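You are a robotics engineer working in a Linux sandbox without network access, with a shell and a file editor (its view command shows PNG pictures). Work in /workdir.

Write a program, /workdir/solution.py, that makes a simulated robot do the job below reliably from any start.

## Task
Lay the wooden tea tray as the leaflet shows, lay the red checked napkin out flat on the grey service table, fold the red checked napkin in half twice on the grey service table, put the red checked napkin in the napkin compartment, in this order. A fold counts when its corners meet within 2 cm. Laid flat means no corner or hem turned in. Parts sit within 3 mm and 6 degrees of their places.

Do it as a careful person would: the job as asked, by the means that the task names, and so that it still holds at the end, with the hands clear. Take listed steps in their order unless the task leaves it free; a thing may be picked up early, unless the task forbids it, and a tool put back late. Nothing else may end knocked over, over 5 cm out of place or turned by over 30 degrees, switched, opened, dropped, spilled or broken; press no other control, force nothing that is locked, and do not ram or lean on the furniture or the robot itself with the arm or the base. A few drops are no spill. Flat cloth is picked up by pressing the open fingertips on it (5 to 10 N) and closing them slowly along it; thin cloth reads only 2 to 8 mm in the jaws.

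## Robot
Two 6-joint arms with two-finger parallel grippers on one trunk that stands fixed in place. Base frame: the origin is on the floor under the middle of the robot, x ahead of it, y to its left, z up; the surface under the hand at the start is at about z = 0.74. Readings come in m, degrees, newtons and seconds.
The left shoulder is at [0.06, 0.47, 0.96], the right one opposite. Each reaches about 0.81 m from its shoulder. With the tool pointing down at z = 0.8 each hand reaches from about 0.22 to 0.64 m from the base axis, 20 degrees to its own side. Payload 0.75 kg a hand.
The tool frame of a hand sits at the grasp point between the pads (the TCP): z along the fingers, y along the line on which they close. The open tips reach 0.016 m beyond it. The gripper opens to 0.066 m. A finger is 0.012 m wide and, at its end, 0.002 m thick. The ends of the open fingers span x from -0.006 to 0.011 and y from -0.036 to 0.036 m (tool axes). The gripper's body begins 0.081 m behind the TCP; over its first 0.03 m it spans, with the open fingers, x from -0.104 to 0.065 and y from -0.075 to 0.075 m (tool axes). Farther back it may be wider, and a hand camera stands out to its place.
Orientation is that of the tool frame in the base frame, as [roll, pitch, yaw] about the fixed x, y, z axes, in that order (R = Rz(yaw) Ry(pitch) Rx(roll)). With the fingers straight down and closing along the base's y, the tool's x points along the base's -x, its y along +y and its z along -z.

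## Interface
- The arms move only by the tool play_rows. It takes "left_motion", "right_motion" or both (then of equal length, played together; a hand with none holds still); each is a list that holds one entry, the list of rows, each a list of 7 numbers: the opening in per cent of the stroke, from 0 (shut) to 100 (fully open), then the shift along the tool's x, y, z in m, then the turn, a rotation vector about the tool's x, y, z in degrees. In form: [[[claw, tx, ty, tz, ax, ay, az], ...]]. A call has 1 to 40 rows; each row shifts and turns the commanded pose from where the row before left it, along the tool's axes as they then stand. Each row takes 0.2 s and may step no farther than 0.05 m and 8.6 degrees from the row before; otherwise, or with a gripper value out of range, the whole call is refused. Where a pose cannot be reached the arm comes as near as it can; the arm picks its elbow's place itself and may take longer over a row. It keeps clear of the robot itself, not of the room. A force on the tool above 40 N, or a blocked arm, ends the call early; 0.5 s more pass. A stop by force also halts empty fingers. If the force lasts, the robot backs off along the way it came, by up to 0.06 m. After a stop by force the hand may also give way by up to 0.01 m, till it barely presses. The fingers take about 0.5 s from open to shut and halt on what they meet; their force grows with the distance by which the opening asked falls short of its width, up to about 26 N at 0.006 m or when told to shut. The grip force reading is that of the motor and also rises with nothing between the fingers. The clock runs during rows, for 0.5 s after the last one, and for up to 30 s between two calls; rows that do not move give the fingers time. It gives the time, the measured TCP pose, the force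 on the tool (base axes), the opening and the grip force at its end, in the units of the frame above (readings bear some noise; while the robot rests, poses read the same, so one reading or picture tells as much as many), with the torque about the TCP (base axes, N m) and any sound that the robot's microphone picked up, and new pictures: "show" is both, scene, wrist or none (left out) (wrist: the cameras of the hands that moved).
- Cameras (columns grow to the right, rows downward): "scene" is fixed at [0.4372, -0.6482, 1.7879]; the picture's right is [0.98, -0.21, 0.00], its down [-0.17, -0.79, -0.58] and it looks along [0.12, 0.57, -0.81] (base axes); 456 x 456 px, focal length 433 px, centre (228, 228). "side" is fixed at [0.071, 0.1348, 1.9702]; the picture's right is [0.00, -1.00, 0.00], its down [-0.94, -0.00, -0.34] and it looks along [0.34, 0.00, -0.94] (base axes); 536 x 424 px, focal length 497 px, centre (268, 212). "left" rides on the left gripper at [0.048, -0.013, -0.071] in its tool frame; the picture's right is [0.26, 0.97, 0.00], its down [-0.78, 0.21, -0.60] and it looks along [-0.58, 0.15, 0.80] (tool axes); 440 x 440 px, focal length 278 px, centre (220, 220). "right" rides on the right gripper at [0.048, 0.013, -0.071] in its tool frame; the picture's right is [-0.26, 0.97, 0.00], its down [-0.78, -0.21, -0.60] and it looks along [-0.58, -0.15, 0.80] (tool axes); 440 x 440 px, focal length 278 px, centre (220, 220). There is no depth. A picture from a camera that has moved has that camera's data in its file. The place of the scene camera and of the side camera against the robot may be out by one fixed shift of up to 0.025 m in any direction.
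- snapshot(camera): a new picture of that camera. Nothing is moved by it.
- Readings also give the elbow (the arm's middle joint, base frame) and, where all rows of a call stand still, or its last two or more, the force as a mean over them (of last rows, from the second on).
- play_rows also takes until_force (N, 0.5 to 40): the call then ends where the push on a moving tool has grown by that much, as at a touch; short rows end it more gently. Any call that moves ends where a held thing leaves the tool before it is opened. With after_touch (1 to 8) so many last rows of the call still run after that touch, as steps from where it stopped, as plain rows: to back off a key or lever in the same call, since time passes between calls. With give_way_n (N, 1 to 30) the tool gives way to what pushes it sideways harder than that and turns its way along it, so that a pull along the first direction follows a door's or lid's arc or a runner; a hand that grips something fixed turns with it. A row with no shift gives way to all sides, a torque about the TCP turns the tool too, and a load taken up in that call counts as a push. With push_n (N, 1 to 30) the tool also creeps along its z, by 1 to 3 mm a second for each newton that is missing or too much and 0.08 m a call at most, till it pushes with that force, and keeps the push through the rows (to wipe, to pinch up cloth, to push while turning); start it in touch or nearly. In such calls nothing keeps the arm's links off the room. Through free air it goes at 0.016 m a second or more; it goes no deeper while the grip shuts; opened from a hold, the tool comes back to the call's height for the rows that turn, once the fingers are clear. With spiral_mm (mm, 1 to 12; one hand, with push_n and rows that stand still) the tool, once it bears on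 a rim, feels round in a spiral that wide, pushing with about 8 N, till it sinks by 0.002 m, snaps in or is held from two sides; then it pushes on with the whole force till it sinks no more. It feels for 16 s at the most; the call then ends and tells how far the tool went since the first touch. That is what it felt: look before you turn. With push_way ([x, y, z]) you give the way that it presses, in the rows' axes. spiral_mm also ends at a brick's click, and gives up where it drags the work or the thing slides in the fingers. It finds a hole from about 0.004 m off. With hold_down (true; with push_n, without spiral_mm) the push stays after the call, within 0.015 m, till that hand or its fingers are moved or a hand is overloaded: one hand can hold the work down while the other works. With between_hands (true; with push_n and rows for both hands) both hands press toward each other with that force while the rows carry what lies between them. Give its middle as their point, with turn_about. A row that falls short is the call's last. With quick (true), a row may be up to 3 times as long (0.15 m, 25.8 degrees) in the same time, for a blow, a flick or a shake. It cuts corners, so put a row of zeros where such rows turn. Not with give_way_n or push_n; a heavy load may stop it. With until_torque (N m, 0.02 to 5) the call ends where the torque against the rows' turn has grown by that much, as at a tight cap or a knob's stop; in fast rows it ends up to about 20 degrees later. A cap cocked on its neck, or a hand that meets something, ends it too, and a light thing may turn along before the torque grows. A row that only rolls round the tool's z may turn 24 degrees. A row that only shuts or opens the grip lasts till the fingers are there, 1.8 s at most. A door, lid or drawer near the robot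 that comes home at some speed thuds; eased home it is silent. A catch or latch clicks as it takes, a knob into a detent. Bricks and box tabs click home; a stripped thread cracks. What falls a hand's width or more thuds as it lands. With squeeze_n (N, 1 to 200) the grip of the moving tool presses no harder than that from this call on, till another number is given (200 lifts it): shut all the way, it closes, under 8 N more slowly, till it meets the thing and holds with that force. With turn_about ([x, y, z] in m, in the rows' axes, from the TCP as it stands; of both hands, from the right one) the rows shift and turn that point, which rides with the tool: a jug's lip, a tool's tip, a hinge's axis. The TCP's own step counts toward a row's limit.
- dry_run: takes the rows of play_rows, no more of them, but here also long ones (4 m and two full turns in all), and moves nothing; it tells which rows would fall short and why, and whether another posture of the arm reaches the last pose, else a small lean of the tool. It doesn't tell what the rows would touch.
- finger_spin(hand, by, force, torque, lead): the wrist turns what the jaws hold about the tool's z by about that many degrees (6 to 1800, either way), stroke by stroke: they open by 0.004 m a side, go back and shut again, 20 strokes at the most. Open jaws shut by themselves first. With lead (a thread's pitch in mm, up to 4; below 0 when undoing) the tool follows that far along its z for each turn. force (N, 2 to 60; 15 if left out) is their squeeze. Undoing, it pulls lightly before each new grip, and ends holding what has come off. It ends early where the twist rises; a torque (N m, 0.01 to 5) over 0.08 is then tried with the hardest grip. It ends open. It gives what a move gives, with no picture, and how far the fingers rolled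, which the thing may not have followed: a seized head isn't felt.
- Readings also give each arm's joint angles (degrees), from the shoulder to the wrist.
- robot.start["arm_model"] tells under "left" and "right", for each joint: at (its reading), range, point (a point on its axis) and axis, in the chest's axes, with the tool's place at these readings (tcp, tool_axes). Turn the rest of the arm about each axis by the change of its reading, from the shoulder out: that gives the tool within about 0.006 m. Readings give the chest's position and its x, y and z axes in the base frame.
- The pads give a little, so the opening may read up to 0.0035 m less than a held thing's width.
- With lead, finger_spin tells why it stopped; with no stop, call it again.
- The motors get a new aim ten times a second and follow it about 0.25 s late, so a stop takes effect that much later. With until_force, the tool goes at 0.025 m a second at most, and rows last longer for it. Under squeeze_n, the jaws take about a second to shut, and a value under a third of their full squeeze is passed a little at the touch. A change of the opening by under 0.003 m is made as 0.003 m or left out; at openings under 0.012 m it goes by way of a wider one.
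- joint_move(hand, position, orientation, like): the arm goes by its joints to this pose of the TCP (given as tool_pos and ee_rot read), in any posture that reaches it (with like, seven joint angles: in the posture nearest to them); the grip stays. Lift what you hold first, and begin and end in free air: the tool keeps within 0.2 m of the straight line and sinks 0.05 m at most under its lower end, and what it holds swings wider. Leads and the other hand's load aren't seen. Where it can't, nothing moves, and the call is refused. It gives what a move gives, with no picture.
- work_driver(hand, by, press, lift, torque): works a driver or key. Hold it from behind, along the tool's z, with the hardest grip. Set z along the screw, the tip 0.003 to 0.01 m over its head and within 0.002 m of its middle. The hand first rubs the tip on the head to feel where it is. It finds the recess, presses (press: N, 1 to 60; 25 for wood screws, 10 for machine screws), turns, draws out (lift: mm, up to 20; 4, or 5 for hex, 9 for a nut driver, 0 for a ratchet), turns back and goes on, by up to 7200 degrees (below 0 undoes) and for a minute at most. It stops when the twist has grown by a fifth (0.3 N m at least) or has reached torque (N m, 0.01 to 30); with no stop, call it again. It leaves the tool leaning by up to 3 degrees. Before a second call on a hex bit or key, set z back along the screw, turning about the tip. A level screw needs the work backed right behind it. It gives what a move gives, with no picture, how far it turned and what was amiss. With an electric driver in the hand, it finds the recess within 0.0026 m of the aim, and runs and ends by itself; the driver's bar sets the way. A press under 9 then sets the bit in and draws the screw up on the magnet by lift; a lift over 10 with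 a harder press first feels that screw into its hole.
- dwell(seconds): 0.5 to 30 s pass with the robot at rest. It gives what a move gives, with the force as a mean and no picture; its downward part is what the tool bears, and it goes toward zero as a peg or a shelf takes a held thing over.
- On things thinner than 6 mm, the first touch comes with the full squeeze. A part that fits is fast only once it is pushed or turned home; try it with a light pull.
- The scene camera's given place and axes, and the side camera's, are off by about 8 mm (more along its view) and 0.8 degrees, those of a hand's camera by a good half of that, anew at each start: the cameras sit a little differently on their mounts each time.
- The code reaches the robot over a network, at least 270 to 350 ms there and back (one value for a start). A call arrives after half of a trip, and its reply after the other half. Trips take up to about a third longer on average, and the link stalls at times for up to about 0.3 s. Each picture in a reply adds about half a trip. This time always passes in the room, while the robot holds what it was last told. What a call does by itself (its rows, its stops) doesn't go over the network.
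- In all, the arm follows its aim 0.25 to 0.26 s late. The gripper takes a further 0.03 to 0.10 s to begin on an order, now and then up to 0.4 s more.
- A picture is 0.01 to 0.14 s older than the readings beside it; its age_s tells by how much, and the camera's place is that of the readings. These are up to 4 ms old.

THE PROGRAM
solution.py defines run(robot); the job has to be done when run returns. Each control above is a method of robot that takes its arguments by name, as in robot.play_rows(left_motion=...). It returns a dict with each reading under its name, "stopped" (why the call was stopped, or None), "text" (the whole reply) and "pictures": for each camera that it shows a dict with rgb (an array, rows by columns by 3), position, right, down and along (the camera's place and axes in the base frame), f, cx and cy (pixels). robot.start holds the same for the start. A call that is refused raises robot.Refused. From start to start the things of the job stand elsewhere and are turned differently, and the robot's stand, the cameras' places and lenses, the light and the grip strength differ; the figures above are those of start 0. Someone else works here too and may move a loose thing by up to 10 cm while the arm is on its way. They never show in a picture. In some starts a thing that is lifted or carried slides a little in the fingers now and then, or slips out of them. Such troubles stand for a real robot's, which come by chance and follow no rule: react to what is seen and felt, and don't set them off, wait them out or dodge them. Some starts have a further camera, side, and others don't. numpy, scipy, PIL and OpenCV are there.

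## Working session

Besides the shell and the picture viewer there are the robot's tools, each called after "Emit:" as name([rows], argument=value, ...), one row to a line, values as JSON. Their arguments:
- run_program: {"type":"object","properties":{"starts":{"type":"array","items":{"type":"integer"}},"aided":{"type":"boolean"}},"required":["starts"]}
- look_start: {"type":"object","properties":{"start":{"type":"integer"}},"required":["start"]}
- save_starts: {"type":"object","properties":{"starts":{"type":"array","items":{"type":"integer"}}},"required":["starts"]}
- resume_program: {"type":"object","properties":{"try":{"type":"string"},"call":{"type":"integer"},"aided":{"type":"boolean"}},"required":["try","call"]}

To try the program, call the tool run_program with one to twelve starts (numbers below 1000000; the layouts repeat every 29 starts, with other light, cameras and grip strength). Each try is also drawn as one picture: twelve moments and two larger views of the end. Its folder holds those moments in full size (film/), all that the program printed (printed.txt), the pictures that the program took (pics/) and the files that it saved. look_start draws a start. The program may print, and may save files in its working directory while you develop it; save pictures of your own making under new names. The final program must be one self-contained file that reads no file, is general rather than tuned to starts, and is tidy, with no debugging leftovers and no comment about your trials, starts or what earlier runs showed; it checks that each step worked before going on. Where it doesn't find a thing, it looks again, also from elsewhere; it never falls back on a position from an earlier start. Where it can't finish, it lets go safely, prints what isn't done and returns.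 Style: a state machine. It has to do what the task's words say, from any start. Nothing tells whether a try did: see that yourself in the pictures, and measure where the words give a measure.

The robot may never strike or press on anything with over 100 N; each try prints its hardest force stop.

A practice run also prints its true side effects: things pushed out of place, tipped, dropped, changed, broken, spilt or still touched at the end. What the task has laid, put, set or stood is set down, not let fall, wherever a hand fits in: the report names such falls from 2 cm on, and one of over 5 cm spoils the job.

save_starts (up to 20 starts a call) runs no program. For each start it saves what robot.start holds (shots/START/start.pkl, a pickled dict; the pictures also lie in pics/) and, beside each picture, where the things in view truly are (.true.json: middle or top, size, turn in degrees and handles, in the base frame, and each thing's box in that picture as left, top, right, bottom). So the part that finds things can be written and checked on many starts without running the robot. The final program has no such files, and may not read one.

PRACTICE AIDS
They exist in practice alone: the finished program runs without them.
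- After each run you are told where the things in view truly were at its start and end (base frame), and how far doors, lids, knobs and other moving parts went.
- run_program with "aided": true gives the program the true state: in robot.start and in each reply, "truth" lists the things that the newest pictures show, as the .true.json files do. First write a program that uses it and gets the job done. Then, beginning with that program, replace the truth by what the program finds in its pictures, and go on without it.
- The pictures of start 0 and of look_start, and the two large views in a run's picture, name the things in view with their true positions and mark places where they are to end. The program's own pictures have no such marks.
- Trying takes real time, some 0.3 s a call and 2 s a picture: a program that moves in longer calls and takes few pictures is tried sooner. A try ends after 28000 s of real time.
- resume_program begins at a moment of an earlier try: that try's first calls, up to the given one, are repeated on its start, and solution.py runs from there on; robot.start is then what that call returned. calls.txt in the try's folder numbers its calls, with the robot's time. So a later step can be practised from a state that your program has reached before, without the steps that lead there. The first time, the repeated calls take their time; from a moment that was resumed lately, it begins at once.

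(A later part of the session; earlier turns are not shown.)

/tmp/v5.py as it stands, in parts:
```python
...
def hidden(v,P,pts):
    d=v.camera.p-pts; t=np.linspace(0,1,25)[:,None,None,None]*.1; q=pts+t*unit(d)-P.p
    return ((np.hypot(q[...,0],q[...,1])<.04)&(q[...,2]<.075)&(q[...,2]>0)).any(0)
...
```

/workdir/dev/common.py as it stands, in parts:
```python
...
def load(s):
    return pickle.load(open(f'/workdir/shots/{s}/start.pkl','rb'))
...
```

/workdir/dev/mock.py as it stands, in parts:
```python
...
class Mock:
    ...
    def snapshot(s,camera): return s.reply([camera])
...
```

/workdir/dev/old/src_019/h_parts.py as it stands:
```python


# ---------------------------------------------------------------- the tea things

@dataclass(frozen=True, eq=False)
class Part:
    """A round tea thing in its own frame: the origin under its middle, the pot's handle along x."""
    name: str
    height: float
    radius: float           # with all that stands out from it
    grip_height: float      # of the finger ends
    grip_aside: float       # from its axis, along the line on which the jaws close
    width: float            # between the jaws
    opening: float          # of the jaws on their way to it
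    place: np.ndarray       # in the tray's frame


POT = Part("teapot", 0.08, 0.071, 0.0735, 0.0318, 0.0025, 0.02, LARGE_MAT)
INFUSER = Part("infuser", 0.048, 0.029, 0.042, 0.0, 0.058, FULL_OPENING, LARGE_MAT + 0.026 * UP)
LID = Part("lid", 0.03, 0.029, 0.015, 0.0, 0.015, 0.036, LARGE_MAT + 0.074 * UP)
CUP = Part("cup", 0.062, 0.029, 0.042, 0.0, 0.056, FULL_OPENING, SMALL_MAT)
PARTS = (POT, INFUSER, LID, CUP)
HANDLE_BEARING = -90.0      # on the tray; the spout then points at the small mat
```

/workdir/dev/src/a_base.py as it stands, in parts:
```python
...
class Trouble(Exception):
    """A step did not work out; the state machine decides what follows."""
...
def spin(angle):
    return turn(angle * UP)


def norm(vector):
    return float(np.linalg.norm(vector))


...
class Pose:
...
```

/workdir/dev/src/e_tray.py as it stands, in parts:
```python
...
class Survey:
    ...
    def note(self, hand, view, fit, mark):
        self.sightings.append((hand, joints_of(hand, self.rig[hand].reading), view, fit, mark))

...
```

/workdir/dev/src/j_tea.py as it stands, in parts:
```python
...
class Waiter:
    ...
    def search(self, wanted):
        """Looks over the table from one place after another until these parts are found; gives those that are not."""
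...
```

```bash
cd /workdir/dev; cat src/j_tea.py; cat xx.py e3.py
```

```text
# ---------------------------------------------------------------- moving the tea things

SEARCH_SPOTS = ((0.34, 0.32), (0.6, 0.34), (0.42, 0.5), (0.62, 0.48), (0.36, 0.08))


class Waiter:
    """Finds, carries and sets down the tea things, and keeps track of where they stand."""

    def __init__(self, survey):
        self.rig, self.survey, self.room = survey.rig, survey, Room(survey.marks[0], {})
        self.laid, self.marks = [], {}

    def look_from(self, hand, pose):
        self.rig.travel(hand, pose, opening=FULL_OPENING, rest=1, show=True)
        return self.rig.views[hand]

    def look_at(self, hand, target, distance, roll=0):
        return self.look_from(hand, best_viewpoint(self.rig[hand], self.room, target, distance, roll))

    def spot(self, hand, part, near, span, **options):
        """Seeks a part in the hand's latest picture; sure finds on the table also serve the calibration."""
        view = self.rig.views[hand]
        certainty, fit = spot_part(view, part, near, span, **options)
        if certainty > 1.3 and fit.pose.p[1] > self.room.tray.p[1] + TRAY_HALF[1] and span < 0.05:
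            if part not in self.marks or norm(level(self.survey.marks[self.marks[part]].p - fit.pose.p)) > 0.012:
                self.marks[part] = self.survey.new_mark(fit.pose)
            self.survey.note(hand, view, fit, self.marks[part])
        return certainty, fit.pose

    def note_parts(self, hand, near, span):
        """Notes the loose parts that the hand's latest picture shows on the table; gives those that it found."""
        found = {}
        for part in PARTS:
            if part not in self.laid:
                certainty, pose = self.spot(hand, part, at_height(near, TABLE_Z), span, rises=(-0.009, 0.0, 0.009))
                if certainty > 1.08 and all(norm(level(pose.p - self.place_of(other).p)) > 0.04 for other in self.laid):
                    found[part] = Pose(pose.p, self.room.parts.get(part, pose).R)
        self.room.parts.update(found)
        return found

    def search(self, wanted):
        """Looks over the table from one place after another until these parts are found; gives those that are not."""
        missing = set(wanted)
        spots = [("left", spot) for spot in SEARCH_SPOTS] + [("right", self.room.tray([0.05, 0.05, 0]))]
        for roll, (hand, spot) in product((0, 90), spots):
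            if missing:
                self.rig.park(OTHER[hand])
                self.look_at(hand, at_height(spot, TABLE_Z + 0.03), 0.33, roll)
                missing -= set(self.note_parts(hand, spot, 0.22))
        for part in missing:
            self.room.parts.pop(part, None)
        return missing

    def locate(self, hand, part):
        """Looks at a part from close above, the pot from as many sides as it takes to be sure of its handle."""
        sightings = []
        for roll in (0, 60, -60, 120):
            last = self.room.parts[part]
            view = self.look_at(hand, last([0, 0, part.height]), 0.21, roll)
            if part in PARTS and norm(level(last.p - self.place_of(part).p)) > 0.02:
                self.note_parts(hand, last.p, 0.2)
            certainty, pose = self.spot(hand, part, self.room.parts[part].p, 0.03)
            if certainty > 1.0:
                sightings = [seen for seen in sightings if norm(seen[1].p - pose.p) < 0.006] + [(view, pose)]
                pose, lead = turn_pot(sightings) if part.grip_aside else (pose, np.inf)
                self.room.parts[part] = pose
                if lead > 5:
                    return pose
        raise Trouble(f"the {part.name} is not where it was")

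    def reach_for(self, hand, part, goal, keep_turn):
        """Brings the open hand close over a part that still stands there; gives its pose and the grips for it."""
        for _ in range(3):
            source = self.locate(hand, part)
            beside = self.room.without(part, *([FILLED_POT] if part is LID else []), *([POT] if part is INFUSER else []))
            cost, take, put = plan_grip(hand, part, source, goal, beside, keep_turn)
            if cost > 25:
                raise Trouble(f"the {hand} hand can't take the {part.name} there")
            self.look_from(hand, Pose(source([0, 0, part.height]) - take.R @ (TIP + [0, 0, 0.04]), take.R))
            certainty, pose = self.spot(hand, part, source.p, 0.007, rises=(-0.002, 0.002))
            print('   near',part.name,'%.2f'%certainty,np.round((pose.p-source.p)*1000,1),'cost %.1f'%cost)  # DEV
            if certainty > (0.7 if take.R[2, 2] > -0.9 else 1.0) and norm(pose.p - source.p) < 0.008:
                return Pose(pose.p, source.R), take.shifted(pose.p - source.p), put
        raise Trouble(f"the {part.name} doesn't stay where it is")

    def take(self, hand, part, source, take):
        """Grips a part and lifts it a little; gives its pose in the tool frame."""
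        rig, arm = self.rig, self.rig[hand]
        above = source.p[2] + part.height + 0.008 - take(TIP)[2]
        rig.go(hand, take.raised(above + 0.012), take.raised(above + 0.004), opening=part.opening, step=0.015, rest=1)
        rig.settle({hand: take.raised(above)}, 0.0015, 2)
        stopped = rig.go(hand, take, step=0.008, rest=1)
        if not stopped:
            rig.settle({hand: take}, 0.0015, 1)
        print('   take',np.round((arm.pose(TIP)-take(TIP))*1000,1),stopped)  # DEV
        self.marks.pop(part, None)
        if stopped or norm((arm.pose(TIP) - take(TIP)) * [1, 1, 0.5 if part is POT else 1]) > 0.0055:
            raise Trouble(f"the hand doesn't get down round the {part.name}")
        rig.grip([hand], min(part.width + 0.005, part.opening), 2)
        rig.grip([hand], 0.0, 1)
        held = arm.pose.inverse() @ source
        held.p[1] = take.inverse()(source.p)[1]
        self.room.parts[part] = source
        self.carry(hand, part, held, [take.raised(0.008), take.raised(0.018)], 0.01)
        return self.in_hand(hand, part, held, 0.006)

    def carry(self, hand, part, held, route, step):
        """Follows a route with a part in the hand, and makes sure that it is still there."""
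        arm = self.rig[hand]
        stopped = self.rig.go(hand, *route, step=step, rest=1, show=True)
        if stopped or abs(arm.opening - part.width) > 0.007:
            self.room.parts[part] = upright(Pose(at_height((arm.pose @ held).p, TABLE_Z), (arm.pose @ held).R))
            raise Trouble(f"the {part.name} is not in the hand ({stopped})")

    def in_hand(self, hand, part, held, span):
        """The held part's pose in the tool frame, as the latest picture shows it. A finger hides the pot's mouth."""
        view, tool = self.rig.views[hand], self.rig[hand].pose
        expected = tool @ held
        if part.grip_aside:
            print('   held w%.1f'%(self.rig[hand].opening*1000))  # DEV
            return held
        for rises in ((-0.004, 0.0), (-0.02, -0.016, -0.012, -0.008)):
            fit = fit_part(view, part, Pose(spot_part(view, part, expected.p, span, rises)[1].pose.p, expected.R), 2.0)
            if fit.support > 0.7:
                break
        pose = fit.pose if fit.support > 0.7 else expected
        print('   held w%.1f'%(self.rig[hand].opening*1000),'%.2f %.2f'%(fit.support,fit.seen),np.round((fit.pose.p-expected.p)*1000,1),np.round(turn_vector(pose.R@expected.R.T),1))  # DEV
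        return tool.inverse() @ pose

    def line_up(self, hand, part, put):
        """Brings a held part in line close over its place, coming down all the while."""
        arm = self.rig[hand]
        for height in (0.008, 0.005, 0.003, 0.002, 0.001, 0.0005, 0.0, 0.0):
            self.rig.go(hand, put.raised(part.entry + height), step=0.012, rest=1)
            print('   low',np.round((arm.pose(TIP)-put(TIP))*1000,1))  # DEV
            if height < 0.0025 and norm(level(arm.pose(TIP) - put(TIP))) < 0.0007:
                return

    def let_go(self, hand, part):
        arm = self.rig[hand]
        self.rig.grip([hand], min(part.width + 0.016, FULL_OPENING), 1)
        self.rig.go(hand, arm.pose.raised(part.height - part.grip_height + 0.02), step=0.012)

    def move(self, hand, part, goal, precise):
        """Takes a part from where it stands to a goal; if precise, in line to a millimetre and turned as the goal."""
        rig, keep_turn = self.rig, precise and bool(part.grip_aside)
        rig.robot.tag=f'{hand} {part.name.split()[-1]} reach'  # DEV
        source, take, put = self.reach_for(hand, part, goal, keep_turn)
        goal = goal if keep_turn else Pose(goal.p, put.R @ take.R.T @ source.R)
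        rig.robot.tag=f'{hand} {part.name.split()[-1]} take'  # DEV
        held = self.take(hand, part, source, take)
        rig.robot.tag=f'{hand} {part.name.split()[-1]} carry'  # DEV
        if norm(level(goal.p - source.p)) > 0.02:
            self.carry(hand, part, held, low_route(hand, part, held, rig[hand].pose, put, self.room.without(part)), 0.025)
            held = self.in_hand(hand, part, held, 0.004)
        rig.robot.tag=f'{hand} {part.name.split()[-1]} set'  # DEV
        put = goal @ held.inverse()
        rig.robot.note(held=(held.p,held.R),goal=(goal.p,goal.R))  # DEV
        if precise:
            self.line_up(hand, part, put)
        if precise and part is INFUSER:
            rig.go(hand, put.raised(self.room.parts[POT].p[2] + POT.height + 0.004 - put(TIP)[2]), step=0.006, rest=1)
        elif not precise:
            rig.go(hand, put.raised(-0.001), step=0.006, rest=1)
        print('   set',np.round((rig[hand].pose(TIP)-put(TIP))*1000,1),rig[hand].force)  # DEV
        self.room.parts[part] = goal
        self.let_go(hand, part)

    def nudge(self, point, way, stroke):
        """Pushes with one finger of the right hand, by closing the jaws, until its end has come along a way to a point."""
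        rig, width = self.rig, 0.02
        options = [facing(bearing(way) + side, lean) for lean in (0, 12, -12) for side in (90, -90)]
        pose = min((Pose(point + width / 2 * way - axes @ TIP, axes) for axes in options),
                   key=lambda tried: awkwardness("right", tried, width, Room(self.room.tray, {})) + 100 * tried.R[2, 2])
        rig.travel("right", pose.raised(0.03), opening=width + 2 * stroke + 0.008)
        rig.go("right", pose.raised(0.012), pose.raised(0.003), step=0.008, rest=1)
        rig.settle({"right": pose}, 0.0008, 3)
        rig.grip(["right"], width, 2)
        print('   nudge',np.round((rig['right'].pose(TIP)-pose(TIP))*1000,1),np.round(way,2),rig['right'].opening)  # DEV
        rig.grip(["right"], width + 0.01, 1)
        rig.go("right", pose.raised(0.03), step=0.012)

    def nudge_pot(self, part):
        """Turns the pot by its handle or shifts it by its collar, whichever is farther off."""
        pose, goal = self.room.parts[part], self.place_of(part)
        twist, shift = turn_vector(goal.R @ pose.R.T)[2], level(goal.p - pose.p)
        self.rig.robot.tag='nudge'  # DEV
        if abs(twist) / 6 > norm(shift) / 0.003:
            turned, way = Pose(pose.p, goal.R), np.sign(twist) * goal.R[:, 1]
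            self.nudge(turned([0.057, 0, 0.052]) - 0.005 * way, way, min(0.001 * abs(twist), 0.018))
        else:
            stroke, way = min(norm(shift), 0.012), unit(shift)
            self.nudge(pose.p + (stroke - POT.rings[2][0] - 0.001) * way + 0.0762 * UP, way, stroke)

    def hand_over(self, part):
        """Sets a part where both hands reach it, and looks at it there."""
        middle = np.array([max(self.room.tray.p[0] - 0.08, 0.32), 0.01, TABLE_Z + 0.001])
        spots = [middle + [dx, dy, 0] for dx, dy in ((0, 0), (0.05, 0), (-0.03, 0.03), (0.04, 0.05))]
        spot = min(spots, key=lambda point: self.room.without(part).rise(point[None], np.array([0.09])))
        self.move("left", part, Pose(spot), precise=False)
        self.look_at("left", spot + part.height * UP, 0.17)
        self.spot("left", part, spot, 0.015)

    def place_of(self, part):
        """The infuser and the lid go where the pot stands."""
        pot = self.room.parts.get(FILLED_POT) or self.room.parts.get(POT)
        if part in (INFUSER, LID) and POT in self.laid:
            return pot.shifted(part.place - POT.place)
        return self.room.tray @ Pose(part.place, spin(HANDLE_BEARING))

    def follow_tray(self, view):
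        """Takes over the tray's pose if a picture plainly shows it elsewhere; tells whether that is far off."""
        known = self.room.tray
        fit = fit_tray(view, known, (6, 4, 3, 2))
        if fit.support < 0.45:
            view = self.look_at("right", known([0.03, 0, 0.01]), 0.33)
            guesses = [known, spot_tray(view, known.p, 0.25, bearing(known.R[:, 0]) + np.arange(-40, 41, 4))]
            fit = max((fit_tray(view, guess) for guess in guesses), key=lambda tried: tried.support)
        mats = np.array([LARGE_MAT, SMALL_MAT])
        print('  tray %.2f'%fit.support,np.round((fit.pose(mats)-known(mats))*1000,1).tolist())  # DEV
        if fit.support > 0.5 and np.abs(fit.pose(mats) - known(mats))[:, :2].max() > 0.0015:
            self.room.tray = upright(Pose(at_height(fit.pose.p, TABLE_Z), fit.pose.R))
            for part in set(self.laid) & set(self.room.parts):
                self.room.parts[part] = self.room.tray @ known.inverse() @ self.room.parts[part]
        return norm(self.room.tray(mats) - known(mats)) > 0.01

    def miss_of(self, part):
        """Looks at a part on the tray; gives how far it is from its place, as a share of what is allowed."""
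        self.rig.robot.tag=f'check {part.name.split()[-1]}'  # DEV
        for _ in range(3):
            view = self.look_at("right", self.place_of(part)([0, 0, part.height]), 0.14 if part is LID else 0.18)
            if part in (INFUSER, LID) or not self.follow_tray(view):
                break
        goal = self.place_of(part)
        if part is LID:
            fit = fit_outline(view, lambda _: circles(LID), goal, [0.003] * 3 + [4, 4, 0], (4, 3, 2, 2))
            certainty = fit.support / 0.6
        else:
            certainty, fit = spot_part(view, part, goal.p, 0.02, (0.0,))
        top = part.rings[0][1] * UP
        foot = view.on_plane(view.project(fit.pose.p + top), (goal.p + top)[2]) - top
        pose = turn_pot([(view, Pose(foot, goal.R))], 30)[0] if part.grip_aside else Pose(foot, goal.R)
        rise, twist = fit.pose.p[2] - goal.p[2], turn_vector(pose.R @ goal.R.T)[2]
        print('  check',part.name,'%.2f'%certainty,np.round((foot-goal.p)[:2]*1000,1),'rise %.1f twist %.1f'%(rise*1000,twist),np.round(turn_vector(fit.pose.R@goal.R.T)[:2],1) if part is LID else '')  # DEV
        if certainty < 0.9:
            return np.inf
        self.room.parts[part] = pose
        if part is INFUSER:
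            return abs(rise - 0.0008) / 0.0025
        if part is LID:
            return max(norm(foot - goal.p) / 0.004, abs(rise) / 0.0018)
        return max(norm(foot - goal.p) / 0.003, abs(twist) / 6)
"""napkin experiments: far pinch aimed in closed loop, stack turned under the fingers, straight carry"""
from xw import *
class X8(X7):
    def pinch2(s,w,far,heel,want=-.002,push=6,tol=.0012):
        rig=s.rig; C=s.C() if not MOCK else np.array([[.295,.22,.74],[.295,-.10,.74],[.295,-.10,.74],[.295,.22,.74]])
        A,B=C[[0,3]].mean(0),C[[1,2]].mean(0); n=unit(level(A-B)); e=np.cross(n,UP); mid=(A+B)/2
        span=s.leaning(Span(None,0,0,(0,20),(True,False)).through(mid+.15*e,mid+.0*e))
        s.run([{'left':span.pose('left',.16).shifted(np.array([.02,.08,0])),'right':span.pose('right',.16).shifted(np.array([0,-.06,0]))}],'pinch2',opening=w,step=.04)
        E=s.aim(span,w,dict(left=(.012,.026),right=(.011,.02)),dict(left=(n,0),right=(n,1))); strip=E['right'][1]
        span=s.leaning(span.through(E['left'][0]-far*e-.0015*n,E['right'][0]+(strip+heel)*e-.001*n))
        G={h:span.upright(h) for h in HANDS}; A=dict(G); log=[]; see=lambda:s.seen('left',G['left'],-e,(.022,.034),n) if not MOCK else want
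        for k in range(4):
            pressed=s.press(A,w,push); err={'left':see()-want,'right':(rig['right'].pose(toe(G['right'].R))-span.end('right'))@n}; log.append(mm(err.values()))
            if abs(err['left'])<tol and abs(err['right'])<.003 or k==3: break
            A={h:A[h].shifted(-.7*np.clip(err[h],-.005,.005)*n) for h in G}; rig.follow({h:[rig[h].pose.raised(.014)] for h in G},step=.01)
        s.balance(G,pressed); along=[(rig[h].pose(toe(G[h].R))-span.end(h))@e for h in HANDS]; p0={h:rig[h].pose(toe(G[h].R)) for h in HANDS}
        off=[see(),s.seen('right',G['right'],e,(.011-heel,.02-heel),n)]
        s.close(G,pressed,dict(left=0,right=0)); ws=[round(rig[h].opening*1e4) for h in HANDS]; s.r.tag='shut2'; s.r.snapshot(camera='left')
        span=span.through(*[rig[h].pose(toe(G[h].R)) for h in HANDS]); sh=[(span.end(h)-p0[h])@n for h in HANDS]
        s.run([span.poses(.03)],'pinch2',opening=0,step=.01)
        print('  F2 strip',mm([strip]),'land',*log,'seen',mm(off),'along',mm(along),'shut',mm(sh),'w',*ws,'len',mm([span.length]))
        if min(rig[h].opening for h in HANDS)<.0007: raise Trouble('no pinch')
        return span
    at=np.array([.42,.06,.74])
    def middle(s): return at_height(s.N()['centre'],TABLE_Z) if not MOCK else s.at
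    def wheel(s,to,by=90,w=.062,push=4):
        rig=s.rig; h='left'; s.r.tag='wheel'; c=s.middle(); to=at_height(to,TABLE_Z)
        path=lambda f:[standing_on(c+t*(to-c)+.003*UP,facing(f+by*t,0)) for t in np.linspace(0,1,7)]
        f=next(f for f in(-90,180,0,90) if all(fine(h,P) for P in path(f)) and np.abs(np.diff([joints_of(h,P)[5] for P in path(f)])).max()<40); K=path(f)
        rig.travel(h,K[0].raised(.04),opening=w,rest=1); pressed=press_down(rig,{h:K[0]},w,push); dz=rig[h].pose.p[2]-K[0].p[2]
        s.run([{h:P.raised(dz-.004)} for P in K[1:]],'wheel',step=.012,rest=1,**pressed); got=wrap(bearing(rig[h].pose.R[:,0])-bearing(K[0].R[:,0]))
        rig.go(h,K[-1].raised(.02),K[-1].raised(.15),step=.02); s.at=to; s.say('wheel',180); print('  wheel f',f,'got %.0f'%got,'at',mm((s.middle()-to)[:2]))
    def haul(s,mode,pin,z=.042,push=7):
        rig=s.rig; h='right'; s.r.tag='take'; box=s.tray(COMPARTMENT); c=s.middle(); n=Y; rig.park('left')
        rig.travel(h,viewpoint(rig[h],c,.24,0,0),opening=FULL_OPENING,rest=1,show=True)
        try: cl=Cloth([rig.views[h]],c,.16,TABLE_Z+.006); r=[cl.edge(c+a*EX,-n,.012)[0] for a in(-.045,0,.045)]
        except Trouble: r=[.085]*3; print('  spine hidden')
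        if MOCK: r=[.085]*3
        t=270+np.degrees((r[0]-r[2])/.09*(not MOCK)); edge=c-n*r[1]; n=-heading(t); pleat=mode=='pleat'; off=180 if pleat else 90; f=wrap(t+off); ax=np.cross(UP,n)
        if mode=='shovel':
            w=.03; tip=lambda P,w:P(TIP+[0,-np.sign(P.R[:,1]@n)*w/2,0]); R=turn(-40*ax)@facing(f,0); G=Pose(0*UP,R); G=G.shifted(edge-.012*n-tip(G,w))
            q=c+.045*n+.004*UP; A=max((A for A in(standing_on(q,facing(g,a)) for g in(90,-90) for a in range(-20,21,4)) if fine('left',A)),key=lambda A:min(.04,clearance({'left':A,'right':G.shifted((pin+.012)*n)}))+A.R[2,2]*-.01)
            print('  shovel fine',fine(h,G),'clr',round(clearance({'left':A,'right':G.shifted((pin+.012)*n)})*1000))
            rig.travel(h,G.raised(.06).shifted(-.03*n),opening=w); rig.travel('left',A.raised(.04),opening=.05,rest=1); pr=s.press({'left':A},.05,5); rig.grip(['left'],.05,1,hold_down=True,**pr)
            rig.settle({h:G.raised(.012)},within=.002,tries=2); rig.go(h,G.raised(-.003),step=.005,rest=1); pr={'push_n':2,'push_way':(-R[2]).tolist()}; rig.grip([h],w,2,**pr)
            d=(edge+(pin+.003)*n-tip(rig[h].pose,w))@n; cl_=100*w/FULL_OPENING; rig.play({h:[[cl_,*(rig[h].pose.R.T@n*d/6),0,0,0]]*6+[[cl_]+6*[0]]},show=True,**pr)
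            print('  in',mm([(tip(rig[h].pose,w)-edge)@n,tip(rig[h].pose,w)[2]-TABLE_Z])); s.say('C in',t-90)
            s.close([h],pr,{h:0},{h:unit(tip(G,w)-G(TIP))}); rig.go('left',A.raised(.02),A.raised(.15).shifted(.05*n),step=.02); l=0
        else:
            w=.04 if pleat else pin+.009; inner=at_height(edge+pin*n,TABLE_Z+.003)
            make=(lambda l:standing_on(inner,facing(f,l))) if pleat else lambda l:standing_on(inner-w/2*n,facing(f,l)).turned(turn(-np.degrees(.002/w)*ax),inner)
            l=next(l for l in sorted(range(-44,45,2),key=abs) if all(fine(h,P) for P in(make(l),make(l).raised(.04),make(l).shifted(.02*n))))
            G=make(l); rig.travel(h,G.raised(.05),opening=w,rest=1); pressed=press_down(rig,{h:G},w,push); s.r.snapshot(camera=h); s.close([h],pressed,{h:0},{} if pleat else {h:n})
        p=at_height(rig[h].pose(TIP),TABLE_Z); one=lambda q,z,t,l=0:{h:tilted(h,at_height(q,TABLE_Z+z),facing(t+off,l))}
        s.run([one(p-.008*n,.018,t,l)],'take',opening=0,step=.008,rest=1); s.say('C lift',t-90,h); print('  t %.0f'%t,'lean',l)
        if rig[h].opening<.0007: raise Trouble('no hold')
        b=box-.006*EX; K=[one(b+.16*Y,z,270),one(b+.07*Y,z,270),one(b,.028,270),one(b-(.09-pin)*Y,.018,270)]
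        s.run(K,'carry',step=.025,rest=1); s.say('C low',180)
        P=K[-1][h]; rig.grip([h],.03 if pleat else .022,2); s.run([{h:P.shifted(-(pin*.7+.01*(mode=='shovel'))*Y*(not pleat)).raised(u)} for u in(.022,.12)],'carry',step=.012)
        s.r.tag='C done'; rig.travel(h,viewpoint(rig[h],box,.28,0,0),opening=FULL_OPENING,rest=1,show=True); s.say('C done',180,None); print('  in box',mm((s.N()['centre']-box)[:2]))
from xx import X8,start_no,MOCK
STARTS=[8,9,15,17,21,25,37,38,44,46,50,54]
def run(robot):
    s=X8(robot); s.calib(); k=STARTS.index(start_no())
    tight=s.tray.p[0]<.41; mode,pin=(('pleat',.014),('scoop',.012),('shovel',.014))[k%3]
    print(mode,pin)
    s.fold1(max(.44,s.edge+.18),.06)
    span=s.pinch2(.05,.017,-.0015); end,way=s.swing(span,180,(.32 if tight else .335,.07),.002)
    s.off(s.lay3(end,way,'lay',tilt=.02),end,way); s.rig.park('right'); box=s.tray(COMPARTMENT)
    s.wheel(np.array([box[0]-.006,box[1]+(.39 if mode=='shovel' else .29)]))
    s.haul(mode,pin)
```

```bash
cd /workdir/dev; cat xw.py | head -90; cat common.py
```

```text
"""napkin experiments: first fold laid toward the robot, carry variants"""
from xv import *
class X7(X6):
    def fold1(s,x,y,w=.045,back=False,bal=True):
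        rig=s.rig; C=s.C()[[1,2,0,3]]
        span=Span(None,0,0,(0,8)).through(C[2:].mean(0),C[:2].mean(0)); span.length-=.03; near=heading(span.bearing+90)
        s.run([span.poses(.2)],'pinch',opening=w,step=.045)
        E=s.aim(span,w,dict(left=(.01,.018),right=(.004,.016)),{h:(near,0) for h in HANDS})
        span=span.through(E['left'][0]-.009*span.outward('left'),E['right'][0]-.012*span.outward('right'))
        G={h:span.upright(h) for h in HANDS}; pressed,log=s.land(G,w,6,near); s.close(G,pressed,dict(left=0,right=0))
        span=span.through(*[rig[h].pose(toe(G[h].R)) for h in HANDS]); s.run([span.poses(.03)],'pinch',opening=0,step=.01)
        print('  F1 land',*log,'w',*[round(rig[h].opening*1e4) for h in HANDS])
        if min(rig[h].opening for h in HANDS)<.0007: raise Trouble('no pinch')
        end=replace(span,centre=np.array([x,y,0]),bearing=90,leans=(2,14) if back else (2,20)); way=-EX if back else EX
        s.run([replace(span,leans=(4,18)).poses(.17)],'F1 up',step=.025)
        P=s.lay(end,way,((.235,.16),(.2,.145),(.16,.128),(.10,.09),(.04,.037),(0,.012)) if back else ((.26,.165),(.21,.145),(.16,.128),(.10,.09),(.04,.037),(0,.012)),tag='F1')
        s.release(P,way); s.say('F1 done')
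    def pinch2b(s,w,crease,loose,push=6,bias=(0,0)):
        rig=s.rig; C=s.C() if not MOCK else np.array([[.445,.22,.74],[.445,-.10,.74],[.445,-.10,.74],[.445,.22,.74]])
        A,B=C[[0,3]].mean(0),C[[1,2]].mean(0); n=unit(level(A-B)); e=np.cross(n,UP); mid=(A+B)/2
        span=s.leaning(Span(None,0,0,(0,20),(True,False)).through(mid-.008*e,mid-.15*e))
        s.run([{'left':span.pose('left',.16).shifted(np.array([.02,.08,0])),'right':span.pose('right',.16).shifted(np.array([0,-.06,0]))}],'pinch2',opening=w,step=.04)
        E=s.aim(span,w,dict(left=(.008,.024),right=(.014,.028)),dict(left=(n,0),right=(n,0)))
        print('  edges',*[mm([(E[h][0]-mid)@e,(E[h][0]-mid)@n]) for h in HANDS],'top',round(s.N()['top_z']*1000-740))
        span=s.leaning(span.through(E['left'][0]-loose*e+bias[0]*n,E['right'][0]+crease*e+bias[1]*n))
        G={h:span.upright(h) for h in HANDS}; pressed,log=s.land(G,w,push,n,.002); along=[(rig[h].pose(toe(G[h].R))-span.end(h))@e for h in HANDS]
        off=[s.seen('left',G['left'],-e,(.004,.014),n),s.seen('right',G['right'],e,(.004,.014),n)]
        s.close(G,pressed,dict(left=0,right=0)); ws=[round(rig[h].opening*1e4) for h in HANDS]
        new=span.through(*[rig[h].pose(toe(G[h].R)) for h in HANDS]); sh=[(new.end(h)-span.end(h))@n for h in HANDS]; span=new
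        s.run([span.poses(.03)],'pinch2',opening=0,step=.01)
        print('  F2 strip 0 land',log[-1],'seen',mm(off),'along',mm(along),'shut',mm(sh),'w',*ws,'len',mm([span.length]))
        if min(rig[h].opening for h in HANDS)<.0007: raise Trouble('no pinch')
        return span
    def carry(s,cl,head,pin,low=.015,pleat=False,drop=.002,push=7,z=.045,out=.009,trail=.11,step=.025):
        rig=s.rig; h='right'; s.r.tag='take'; box=s.tray(COMPARTMENT); off=180 if pleat else 90
        n=-heading(head); c=at_height(cl.centre+.07*n,TABLE_Z); f=wrap(head+off)
        try: reach=Cloth([rig.look(h)],c,.16,TABLE_Z+.006).edge(c,-n,.015)[0]
        except Trouble: reach=.085; print('  spine hidden')
        edge=c-n*reach; w=.04 if pleat else pin+out; inner=at_height(edge+pin*n,TABLE_Z+.003)
        make=(lambda l:standing_on(inner,facing(f,l))) if pleat else lambda l:standing_on(inner-w/2*n,facing(f,l)).turned(turn(-np.degrees(drop/w)*np.cross(UP,n)),inner)
        l=next((l for l in sorted(range(-44,45,2),key=abs) if all(fine(h,P) for P in(make(l),make(l).raised(.04),make(l).shifted(.02*n)))),None)
        if l is None: raise Trouble('no reach for take')
        G=make(l); rig.travel(h,G.raised(.05),opening=w,rest=1); pressed=press_down(rig,{h:G},w,push); s.r.snapshot(camera=h); s.close([h],pressed,{h:0},{} if pleat else {h:n}); w0=rig[h].opening
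        p=at_height(rig[h].pose(TIP),TABLE_Z); one=lambda q,z,t,l=0:{h:tilted(h,at_height(q,TABLE_Z+z),facing(t+off,l))}
        s.run([one(p-.008*n,min(low,.03),head,l)],'take',opening=0,step=.008,rest=1); s.say('C lift',head-90,h)
        if rig[h].opening<.0007: raise Trouble('no hold')
        E=box-(.092-pin)*Y-.008*EX; p=p-.008*n; K=[]; t=head; zl=min(low,.03)
        for q,zz in((box+.2*Y-.008*EX,low),(box+.155*Y-.008*EX,z),(box+.07*Y-.008*EX,z),(box-.0*Y-.008*EX,min(z-.005,low+.012)),(E,.018)):
            m=int(norm(level(q-p))/.02)+1; d=level(q-p)/m; z0=zl
            for i in range(m):
                t+=np.degrees(np.sin(np.radians(bearing(d)-t))*norm(d)/trail); p=p+d; l*=.8; zl=z0+(zz-z0)*(i+1)/m; K.append(one(p,zl,t,l))
            if len(K)==m: first=m; t1=t
        s.run(K[:first],'carry',step=step); s.say('C turn',t1-90); s.run(K[first:],'carry',step=step,rest=1)
        P=K[-1][h]; rig.grip([h],.03 if pleat else .022,2); s.run([{h:P.shifted(-pin*.7*Y*(not pleat)).raised(u)} for u in(.022,.12)],'carry',step=.012)
        s.r.tag='C done'; rig.travel(h,viewpoint(rig[h],box,.28,0,0),opening=FULL_OPENING,rest=1,show=True); s.say('C done',180,None); print('  in box',mm((s.N()['centre']-box)[:2]),'t %.0f'%t)
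import pickle, json, glob, os, numpy as np, cv2
from PIL import Image, ImageDraw
def load(s):
    return pickle.load(open(f'/workdir/shots/{s}/start.pkl','rb'))
def truth(s):
    d={}
    for f in glob.glob(f'/workdir/shots/{s}/pics/*.true.json'):
        for t in json.load(open(f))['things']: d[t['name']]=t
    return d
def sheet(ims, cols, path, labels=None, scale=1):
    ims=[np.asarray(i) for i in ims]
    ims=[np.dstack([i]*3) if i.ndim==2 else i for i in ims]
    if scale!=1: ims=[cv2.resize(i,None,fx=scale,fy=scale,interpolation=cv2.INTER_CUBIC if scale>1 else cv2.INTER_AREA) for i in ims]
    h=max(i.shape[0] for i in ims); w=max(i.shape[1] for i in ims)
    rows=(len(ims)+cols-1)//cols
    S=np.zeros((rows*h,cols*w,3),np.uint8)
    for k,i in enumerate(ims):
        r,c=divmod(k,cols); S[r*h:r*h+i.shape[0],c*w:c*w+i.shape[1]]=i
        if labels: cv2.putText(S,str(labels[k]),(c*w+4,r*h+16),0,0.55,(255,255,0),1,cv2.LINE_AA)
    Image.fromarray(S).save(path)
def proj(p,X):
    d=np.asarray(X,float)-p['position']; z=d@p['along']
    return np.stack([p['cx']+p['f']*(d@p['right'])/z,p['cy']+p['f']*(d@p['down'])/z],-1)
def back(p,uv,z):
    uv=np.asarray(uv,float)
    d=np.asarray(p['along'])+((uv[...,0:1]-p['cx'])*p['right']+(uv[...,1:2]-p['cy'])*p['down'])/p['f']
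    return p['position']+d*((z-p['position'][2])/d[...,2:3])
def circ(c,r,z,n=64):
    a=np.linspace(0,2*np.pi,n,endpoint=False); return np.stack([c[0]+r*np.cos(a),c[1]+r*np.sin(a),np.full(n,z)],1)
def crop(im,c,h,k,gain=1.0):
    M=np.array([[k,0,(h-c[0])*k],[0,k,(h-c[1])*k]],float)
    o=cv2.warpAffine(im,M,(int(2*h*k),int(2*h*k)),flags=cv2.INTER_CUBIC)
    return np.clip(o*gain,0,255).astype(np.uint8),(lambda uv:(np.asarray(uv)-c+h)*k)
def dots(im,uv,col=(255,255,0),r=1):
    for u in np.asarray(uv).reshape(-1,2):
        if np.all(np.abs(u)<1e4): cv2.circle(im,(int(round(u[0]*16)),int(round(u[1]*16))),r*16,col,-1,cv2.LINE_AA,4)
def ortho(p,x0,x1,y0,y1,z,res=0.001):
    """rows: x falling, columns: y falling (as the robot sees it)"""
    X,Y=np.meshgrid(np.arange(x1,x0,-res),np.arange(y1,y0,-res),indexing='ij')
    uv=proj(p,np.stack([X,Y,np.full_like(X,z)],-1)).astype(np.float32)
    return cv2.remap(p['rgb'],uv[...,0]-0.5,uv[...,1]-0.5,cv2.INTER_CUBIC)
def readlog(path):
    path=sorted(glob.glob(path if path.startswith('/') else '/workdir/runs/'+path))[-1]
    L=pickle.load(open(path+'/log.pkl','rb'))
    for e in L:
        for p in e['pictures'].values(): p['rgb']=cv2.imdecode(p.pop('png'),1)
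    return L
np.set_printoptions(precision=4,suppress=True,linewidth=200)
from scipy.spatial.transform import Rotation as _Rot
def views(L,lib,h):
    """calibrated views of a log: [(entry, View, tool)]"""
    Pose,View=lib['Pose'],lib['View']
    tool=lambda e:Pose(np.array(e[h+'_tool_pos']),_Rot.from_euler('xyz',e[h+'_ee_rot'],degrees=True).as_matrix())
    es=[e for e in L if h in e['pictures']]
    best=None
    for e in [e for e in es if e[h+'_grip_width']>.0655][:4]:
        m=tool(e).inverse()@View(e['pictures'][h]).camera; m.R=_Rot.from_matrix(m.R).as_matrix()
        r=lib['locate_camera'](e['pictures'][h],m,0.066)
        if best is None or r[1]>best[1]: best=r
    out=[]
    for e in es:
        v=View(e['pictures'][h],tool(e)@best[0]); lib['hide_fingers'](v,tool(e),e[h+'_grip_width']); out.append((e,v,tool(e)))
    return out
def truths(L):
    T={}
    for e in L:
        for t in e.get('truth',[]): T[t['name']]=t
        e['T']=dict(T)
    for e in L: e['T']={**T,**e['T']}
def draw(v,pts,k=1,gain=1.3,c=None,h=220,mask=False):
    im=v.rgb.copy()
    if mask: im[...,2]=np.where(v.clear<.5,np.maximum(im[...,2],90),im[...,2])
    im,T=crop(im,np.array([220,220]) if c is None else c,h,k,gain)
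    for P,col in zip(pts,[(255,255,0),(0,255,255),(255,0,255),(0,255,0)]*5): dots(im,T(v.project(P)),col)
    return im
def scatter(x,y,c=None,w=260,h=220,title=''):
    im=np.full((h,w,3),255,np.uint8); x=np.asarray(x,float); y=np.asarray(y,float); c=np.zeros(len(x),int) if c is None else np.asarray(c,int)
    x0,x1,y0,y1=x.min(),x.max(),y.min(),y.max(); U=lambda a:10+(a-x0)/(x1-x0+1e-12)*(w-20); V=lambda b:h-16-(b-y0)/(y1-y0+1e-12)*(h-36)
    cv2.line(im,(0,int(V(0))),(w,int(V(0))),(200,200,200)); cv2.line(im,(int(np.clip(U(0),-9,w+9)),0),(int(np.clip(U(0),-9,w+9)),h),(200,200,200))
    for a,b,k in zip(x,y,c): cv2.circle(im,(int(U(a)),int(V(b))),1,[(220,0,0),(0,0,220),(0,160,0),(200,0,200),(0,0,0)][k%5],-1)
    cv2.putText(im,'%s y %.3g..%.3g'%(title,y0,y1),(2,12),0,.4,(0,0,0)); cv2.putText(im,'x %.3g..%.3g'%(x0,x1),(2,h-3),0,.4,(0,0,0)); cv2.rectangle(im,(0,0),(w-1,h-1),(0,0,0))
    return im
def rig_of(L,lib):
    class R_: pass
    r=R_(); r.start=L[0]
    if 'left' not in L[0]['pictures'] or 'right' not in L[0]['pictures']:
        r.start=dict(L[0],pictures={h:next(e for e in L if h in e['pictures'])['pictures'][h] for h in('left','right')})
    rig=lib['Rig'](r); ns=[e['notes'] for e in L if 'cal' in e.get('notes',{})]
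    if ns:
        for h in ('left','right'): a=rig[h]; a.offsets,a.shift,p,R=ns[-1]['cal'][h]; a.mount=lib['Pose'](p,R)
        rig.tray=lib['Pose'](*ns[-1]['tray'])
    return rig
```

```bash
cd /workdir/dev; cat ed.py; sed -n 1,60p src/h_parts.py; cat > dv.py <<'EOF'
import os,re,glob,pickle,sys
MOCK=os.getcwd()=='/tmp/mock'
def start_no():
    m=re.search(r'start(\d+)',os.getcwd()); return int(m.group(1)) if m else int(sys.argv[1])
def mm(v): return ','.join(str(int(round(x*1000))) for x in v)
class DEV:
    redone=0; want_redo=0; u=0
    @staticmethod
    def seen(f,cloth,n):
        r=f.rig.robot; N=r.truth.get('red checked napkin')
        s='  saw%d c %s yaw %.0f size %s sides %s area %.2f hid %.2f'%(n,mm(cloth.centre[:2]),cloth.yaw,mm(cloth.size),mm(cloth.sides),cloth.area/NAPKIN_SIDE**2,cloth.hidden.mean())
        if N: s+=' | '+DEV.truth(r)
        print(s)
    @staticmethod
    def truth(r):
        N=r.truth['red checked napkin']; C=np.array(N['own_corners']); d=np.linalg.norm(C[:,None]-C,axis=2); P=C@spin(-DEV.u).T
        s='T c %s top %d open %s '%(mm(N['centre'][:2]),round(N['top_z']*1000-740),N['lies_open'])
        if d[0,3]<.2: s+='%s | %s'%(mm((P[0]-P[3])[:2]),mm((P[1]-P[2])[:2]))
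        else: s+='sides '+mm([d[k,k-1] for k in range(4)])
        if d[0,1]<.2: s+=' | %s MAX %d'%(mm((P[2]-P[3])[:2]),round(d.max()*1000))
        return s
    @staticmethod
    def say(f,tag):
        r=f.rig.robot; r.tag=tag; r.snapshot(camera='scene')
        if r.truth: print('  ',tag,DEV.truth(r))
    @staticmethod
    def shut(f,span):
        if span.length<.2: t=f.rig.robot.tag; f.rig.robot.tag='shut2'; f.rig.robot.snapshot(camera='left'); f.rig.robot.tag=t
    @staticmethod
    def redo(span):
        if span.length<.2 and DEV.redone<DEV.want_redo: DEV.redone+=1; return True
def stored_calibration(rig):
    for f in sorted(glob.glob(f'/workdir/runs/*_start{start_no()}/log.pkl'))[::-1]:
        try: n=[e['notes'] for e in pickle.load(open(f,'rb')) if isinstance(e,dict) and 'cal' in e.get('notes',{})][-1]
        except Exception: continue
        for h in HANDS: a=rig[h]; a.offsets,a.shift,p,R=n['cal'][h]; a.mount=Pose(p,R)
        rig.robot.note(cal=n['cal'],tray=n['tray']); return Pose(*n['tray'])
    raise Trouble('no calibration')
EOF
```

```text
import os
def sub(f,a,b,n=1):
    f='/workdir/dev/src/'+f if os.path.exists('/workdir/dev/src/'+f) else '/workdir/dev/'+f; s=open(f).read(); assert s.count(a)>=1,(f,a); open(f,'w').write(s.replace(a,b) if n==0 else s.replace(a,b,n))


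# ---------------------------------------------------------------- the tea things and how they look

@dataclass(frozen=True, eq=False)
class Part:
    """A round tea thing in its own frame: the origin under its middle, the pot's handle along x."""
    name: str
    height: float
    rings: tuple            # its sharp circles, the two plainest first: radius, height, sign and channel
    grip_height: float      # of the finger ends
    width: float            # between the jaws
    opening: float          # of the jaws on their way to it
    place: np.ndarray       # in the tray's frame
    entry: float = 0.003    # how high over its place it has to be in line
    sag: float = 0.016      # how much lower it may come to hang if it slides in the jaws
    grip_aside: float = 0.0     # from its axis, along the line on which the jaws close
    bulk: tuple = ((0.0, 0.03),)    # upright cylinders that cover it: place along x, and radius


POT = Part("teapot", 0.08, ((0.0235, 0.0705, 1, LIGHT), (0.0305, 0.08, 1, LIGHT), (0.0332, 0.08, -1, LIGHT)),
           0.05, 0.015, 0.036, LARGE_MAT, sag=0.035, grip_aside=0.03,
           bulk=((0.0, 0.041), (0.056, 0.015), (-0.053, 0.012)))
INFUSER = Part("infuser", 0.048, ((0.0191, 0.048, 1, LIGHT), (0.029, 0.048, -1, LIGHT)),
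               0.041, 0.056, FULL_OPENING, LARGE_MAT + 0.025 * UP, entry=0.052)
FILLED_POT = replace(POT, name="filled teapot", rings=((0.0191, 0.073, 1, LIGHT),) + POT.rings[1:])
LID = Part("lid", 0.03, ((0.008, 0.028, 1, LIGHT), (0.029, 0.01, -1, LIGHT)),
           0.015, 0.0145, 0.036, LARGE_MAT + 0.066 * UP, entry=0.01)
CUP = Part("cup", 0.062, ((0.0245, 0.062, 1, LIGHT), (0.0245, 0.062, 1, WARM)),
           0.038, 0.056, FULL_OPENING, SMALL_MAT)
PARTS = (POT, INFUSER, LID, CUP)
WALL_GRIP_TILT = 9.0        # how the jaws sit on the pot's shoulder and ledge
HANDLE_BEARING = -90.0      # on the tray; the spout then points at the small mat
HANDLE = np.array([[0.043, 0, 0.06], [0.058, 0, 0.06], [0.065, 0, 0.048], [0.064, 0, 0.028], [0.058, 0, 0.017]])
SPOUT_TIP = np.array([-0.0605, 0.0, 0.07])


def circles(part):
    outlines = [ring(*circle) for circle in part.rings]
    return sum(outlines[1:], outlines[0])


def clear_of_body(points, eye):
    """Which points of the pot its body doesn't hide from an eye, both in the pot's frame."""
    rays = points + np.linspace(0, 0.1, 21)[:, None, None] * unit(eye - points)
    return ~np.any((np.linalg.norm(rays[..., :2], axis=-1) < 0.042) & (rays[..., 2] < 0.076), 0)


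def handle_outline(pose, view):
    """The silhouette of the pot's handle."""
    eye, sides = pose.inverse()(view.camera.p), []
    for start, end in zip(HANDLE, HANDLE[1:]):
        aside = unit(np.cross(end - start, eye - start))
        sides += [segment(start + 0.005 * side, end + 0.005 * side, side, 1, count=6) for side in (aside, -aside)]
    outline = sum(sides[1:], sides[0])
    sights = unit(outline.points + 0.002 * outline.across - eye)
    middles = outline.points - 0.005 * outline.across - eye
    on_itself = np.linalg.norm(np.cross(sights[:, None], middles), axis=-1).min(1) < 0.0058
    return outline[~on_itself & clear_of_body(outline.points, eye)]
```

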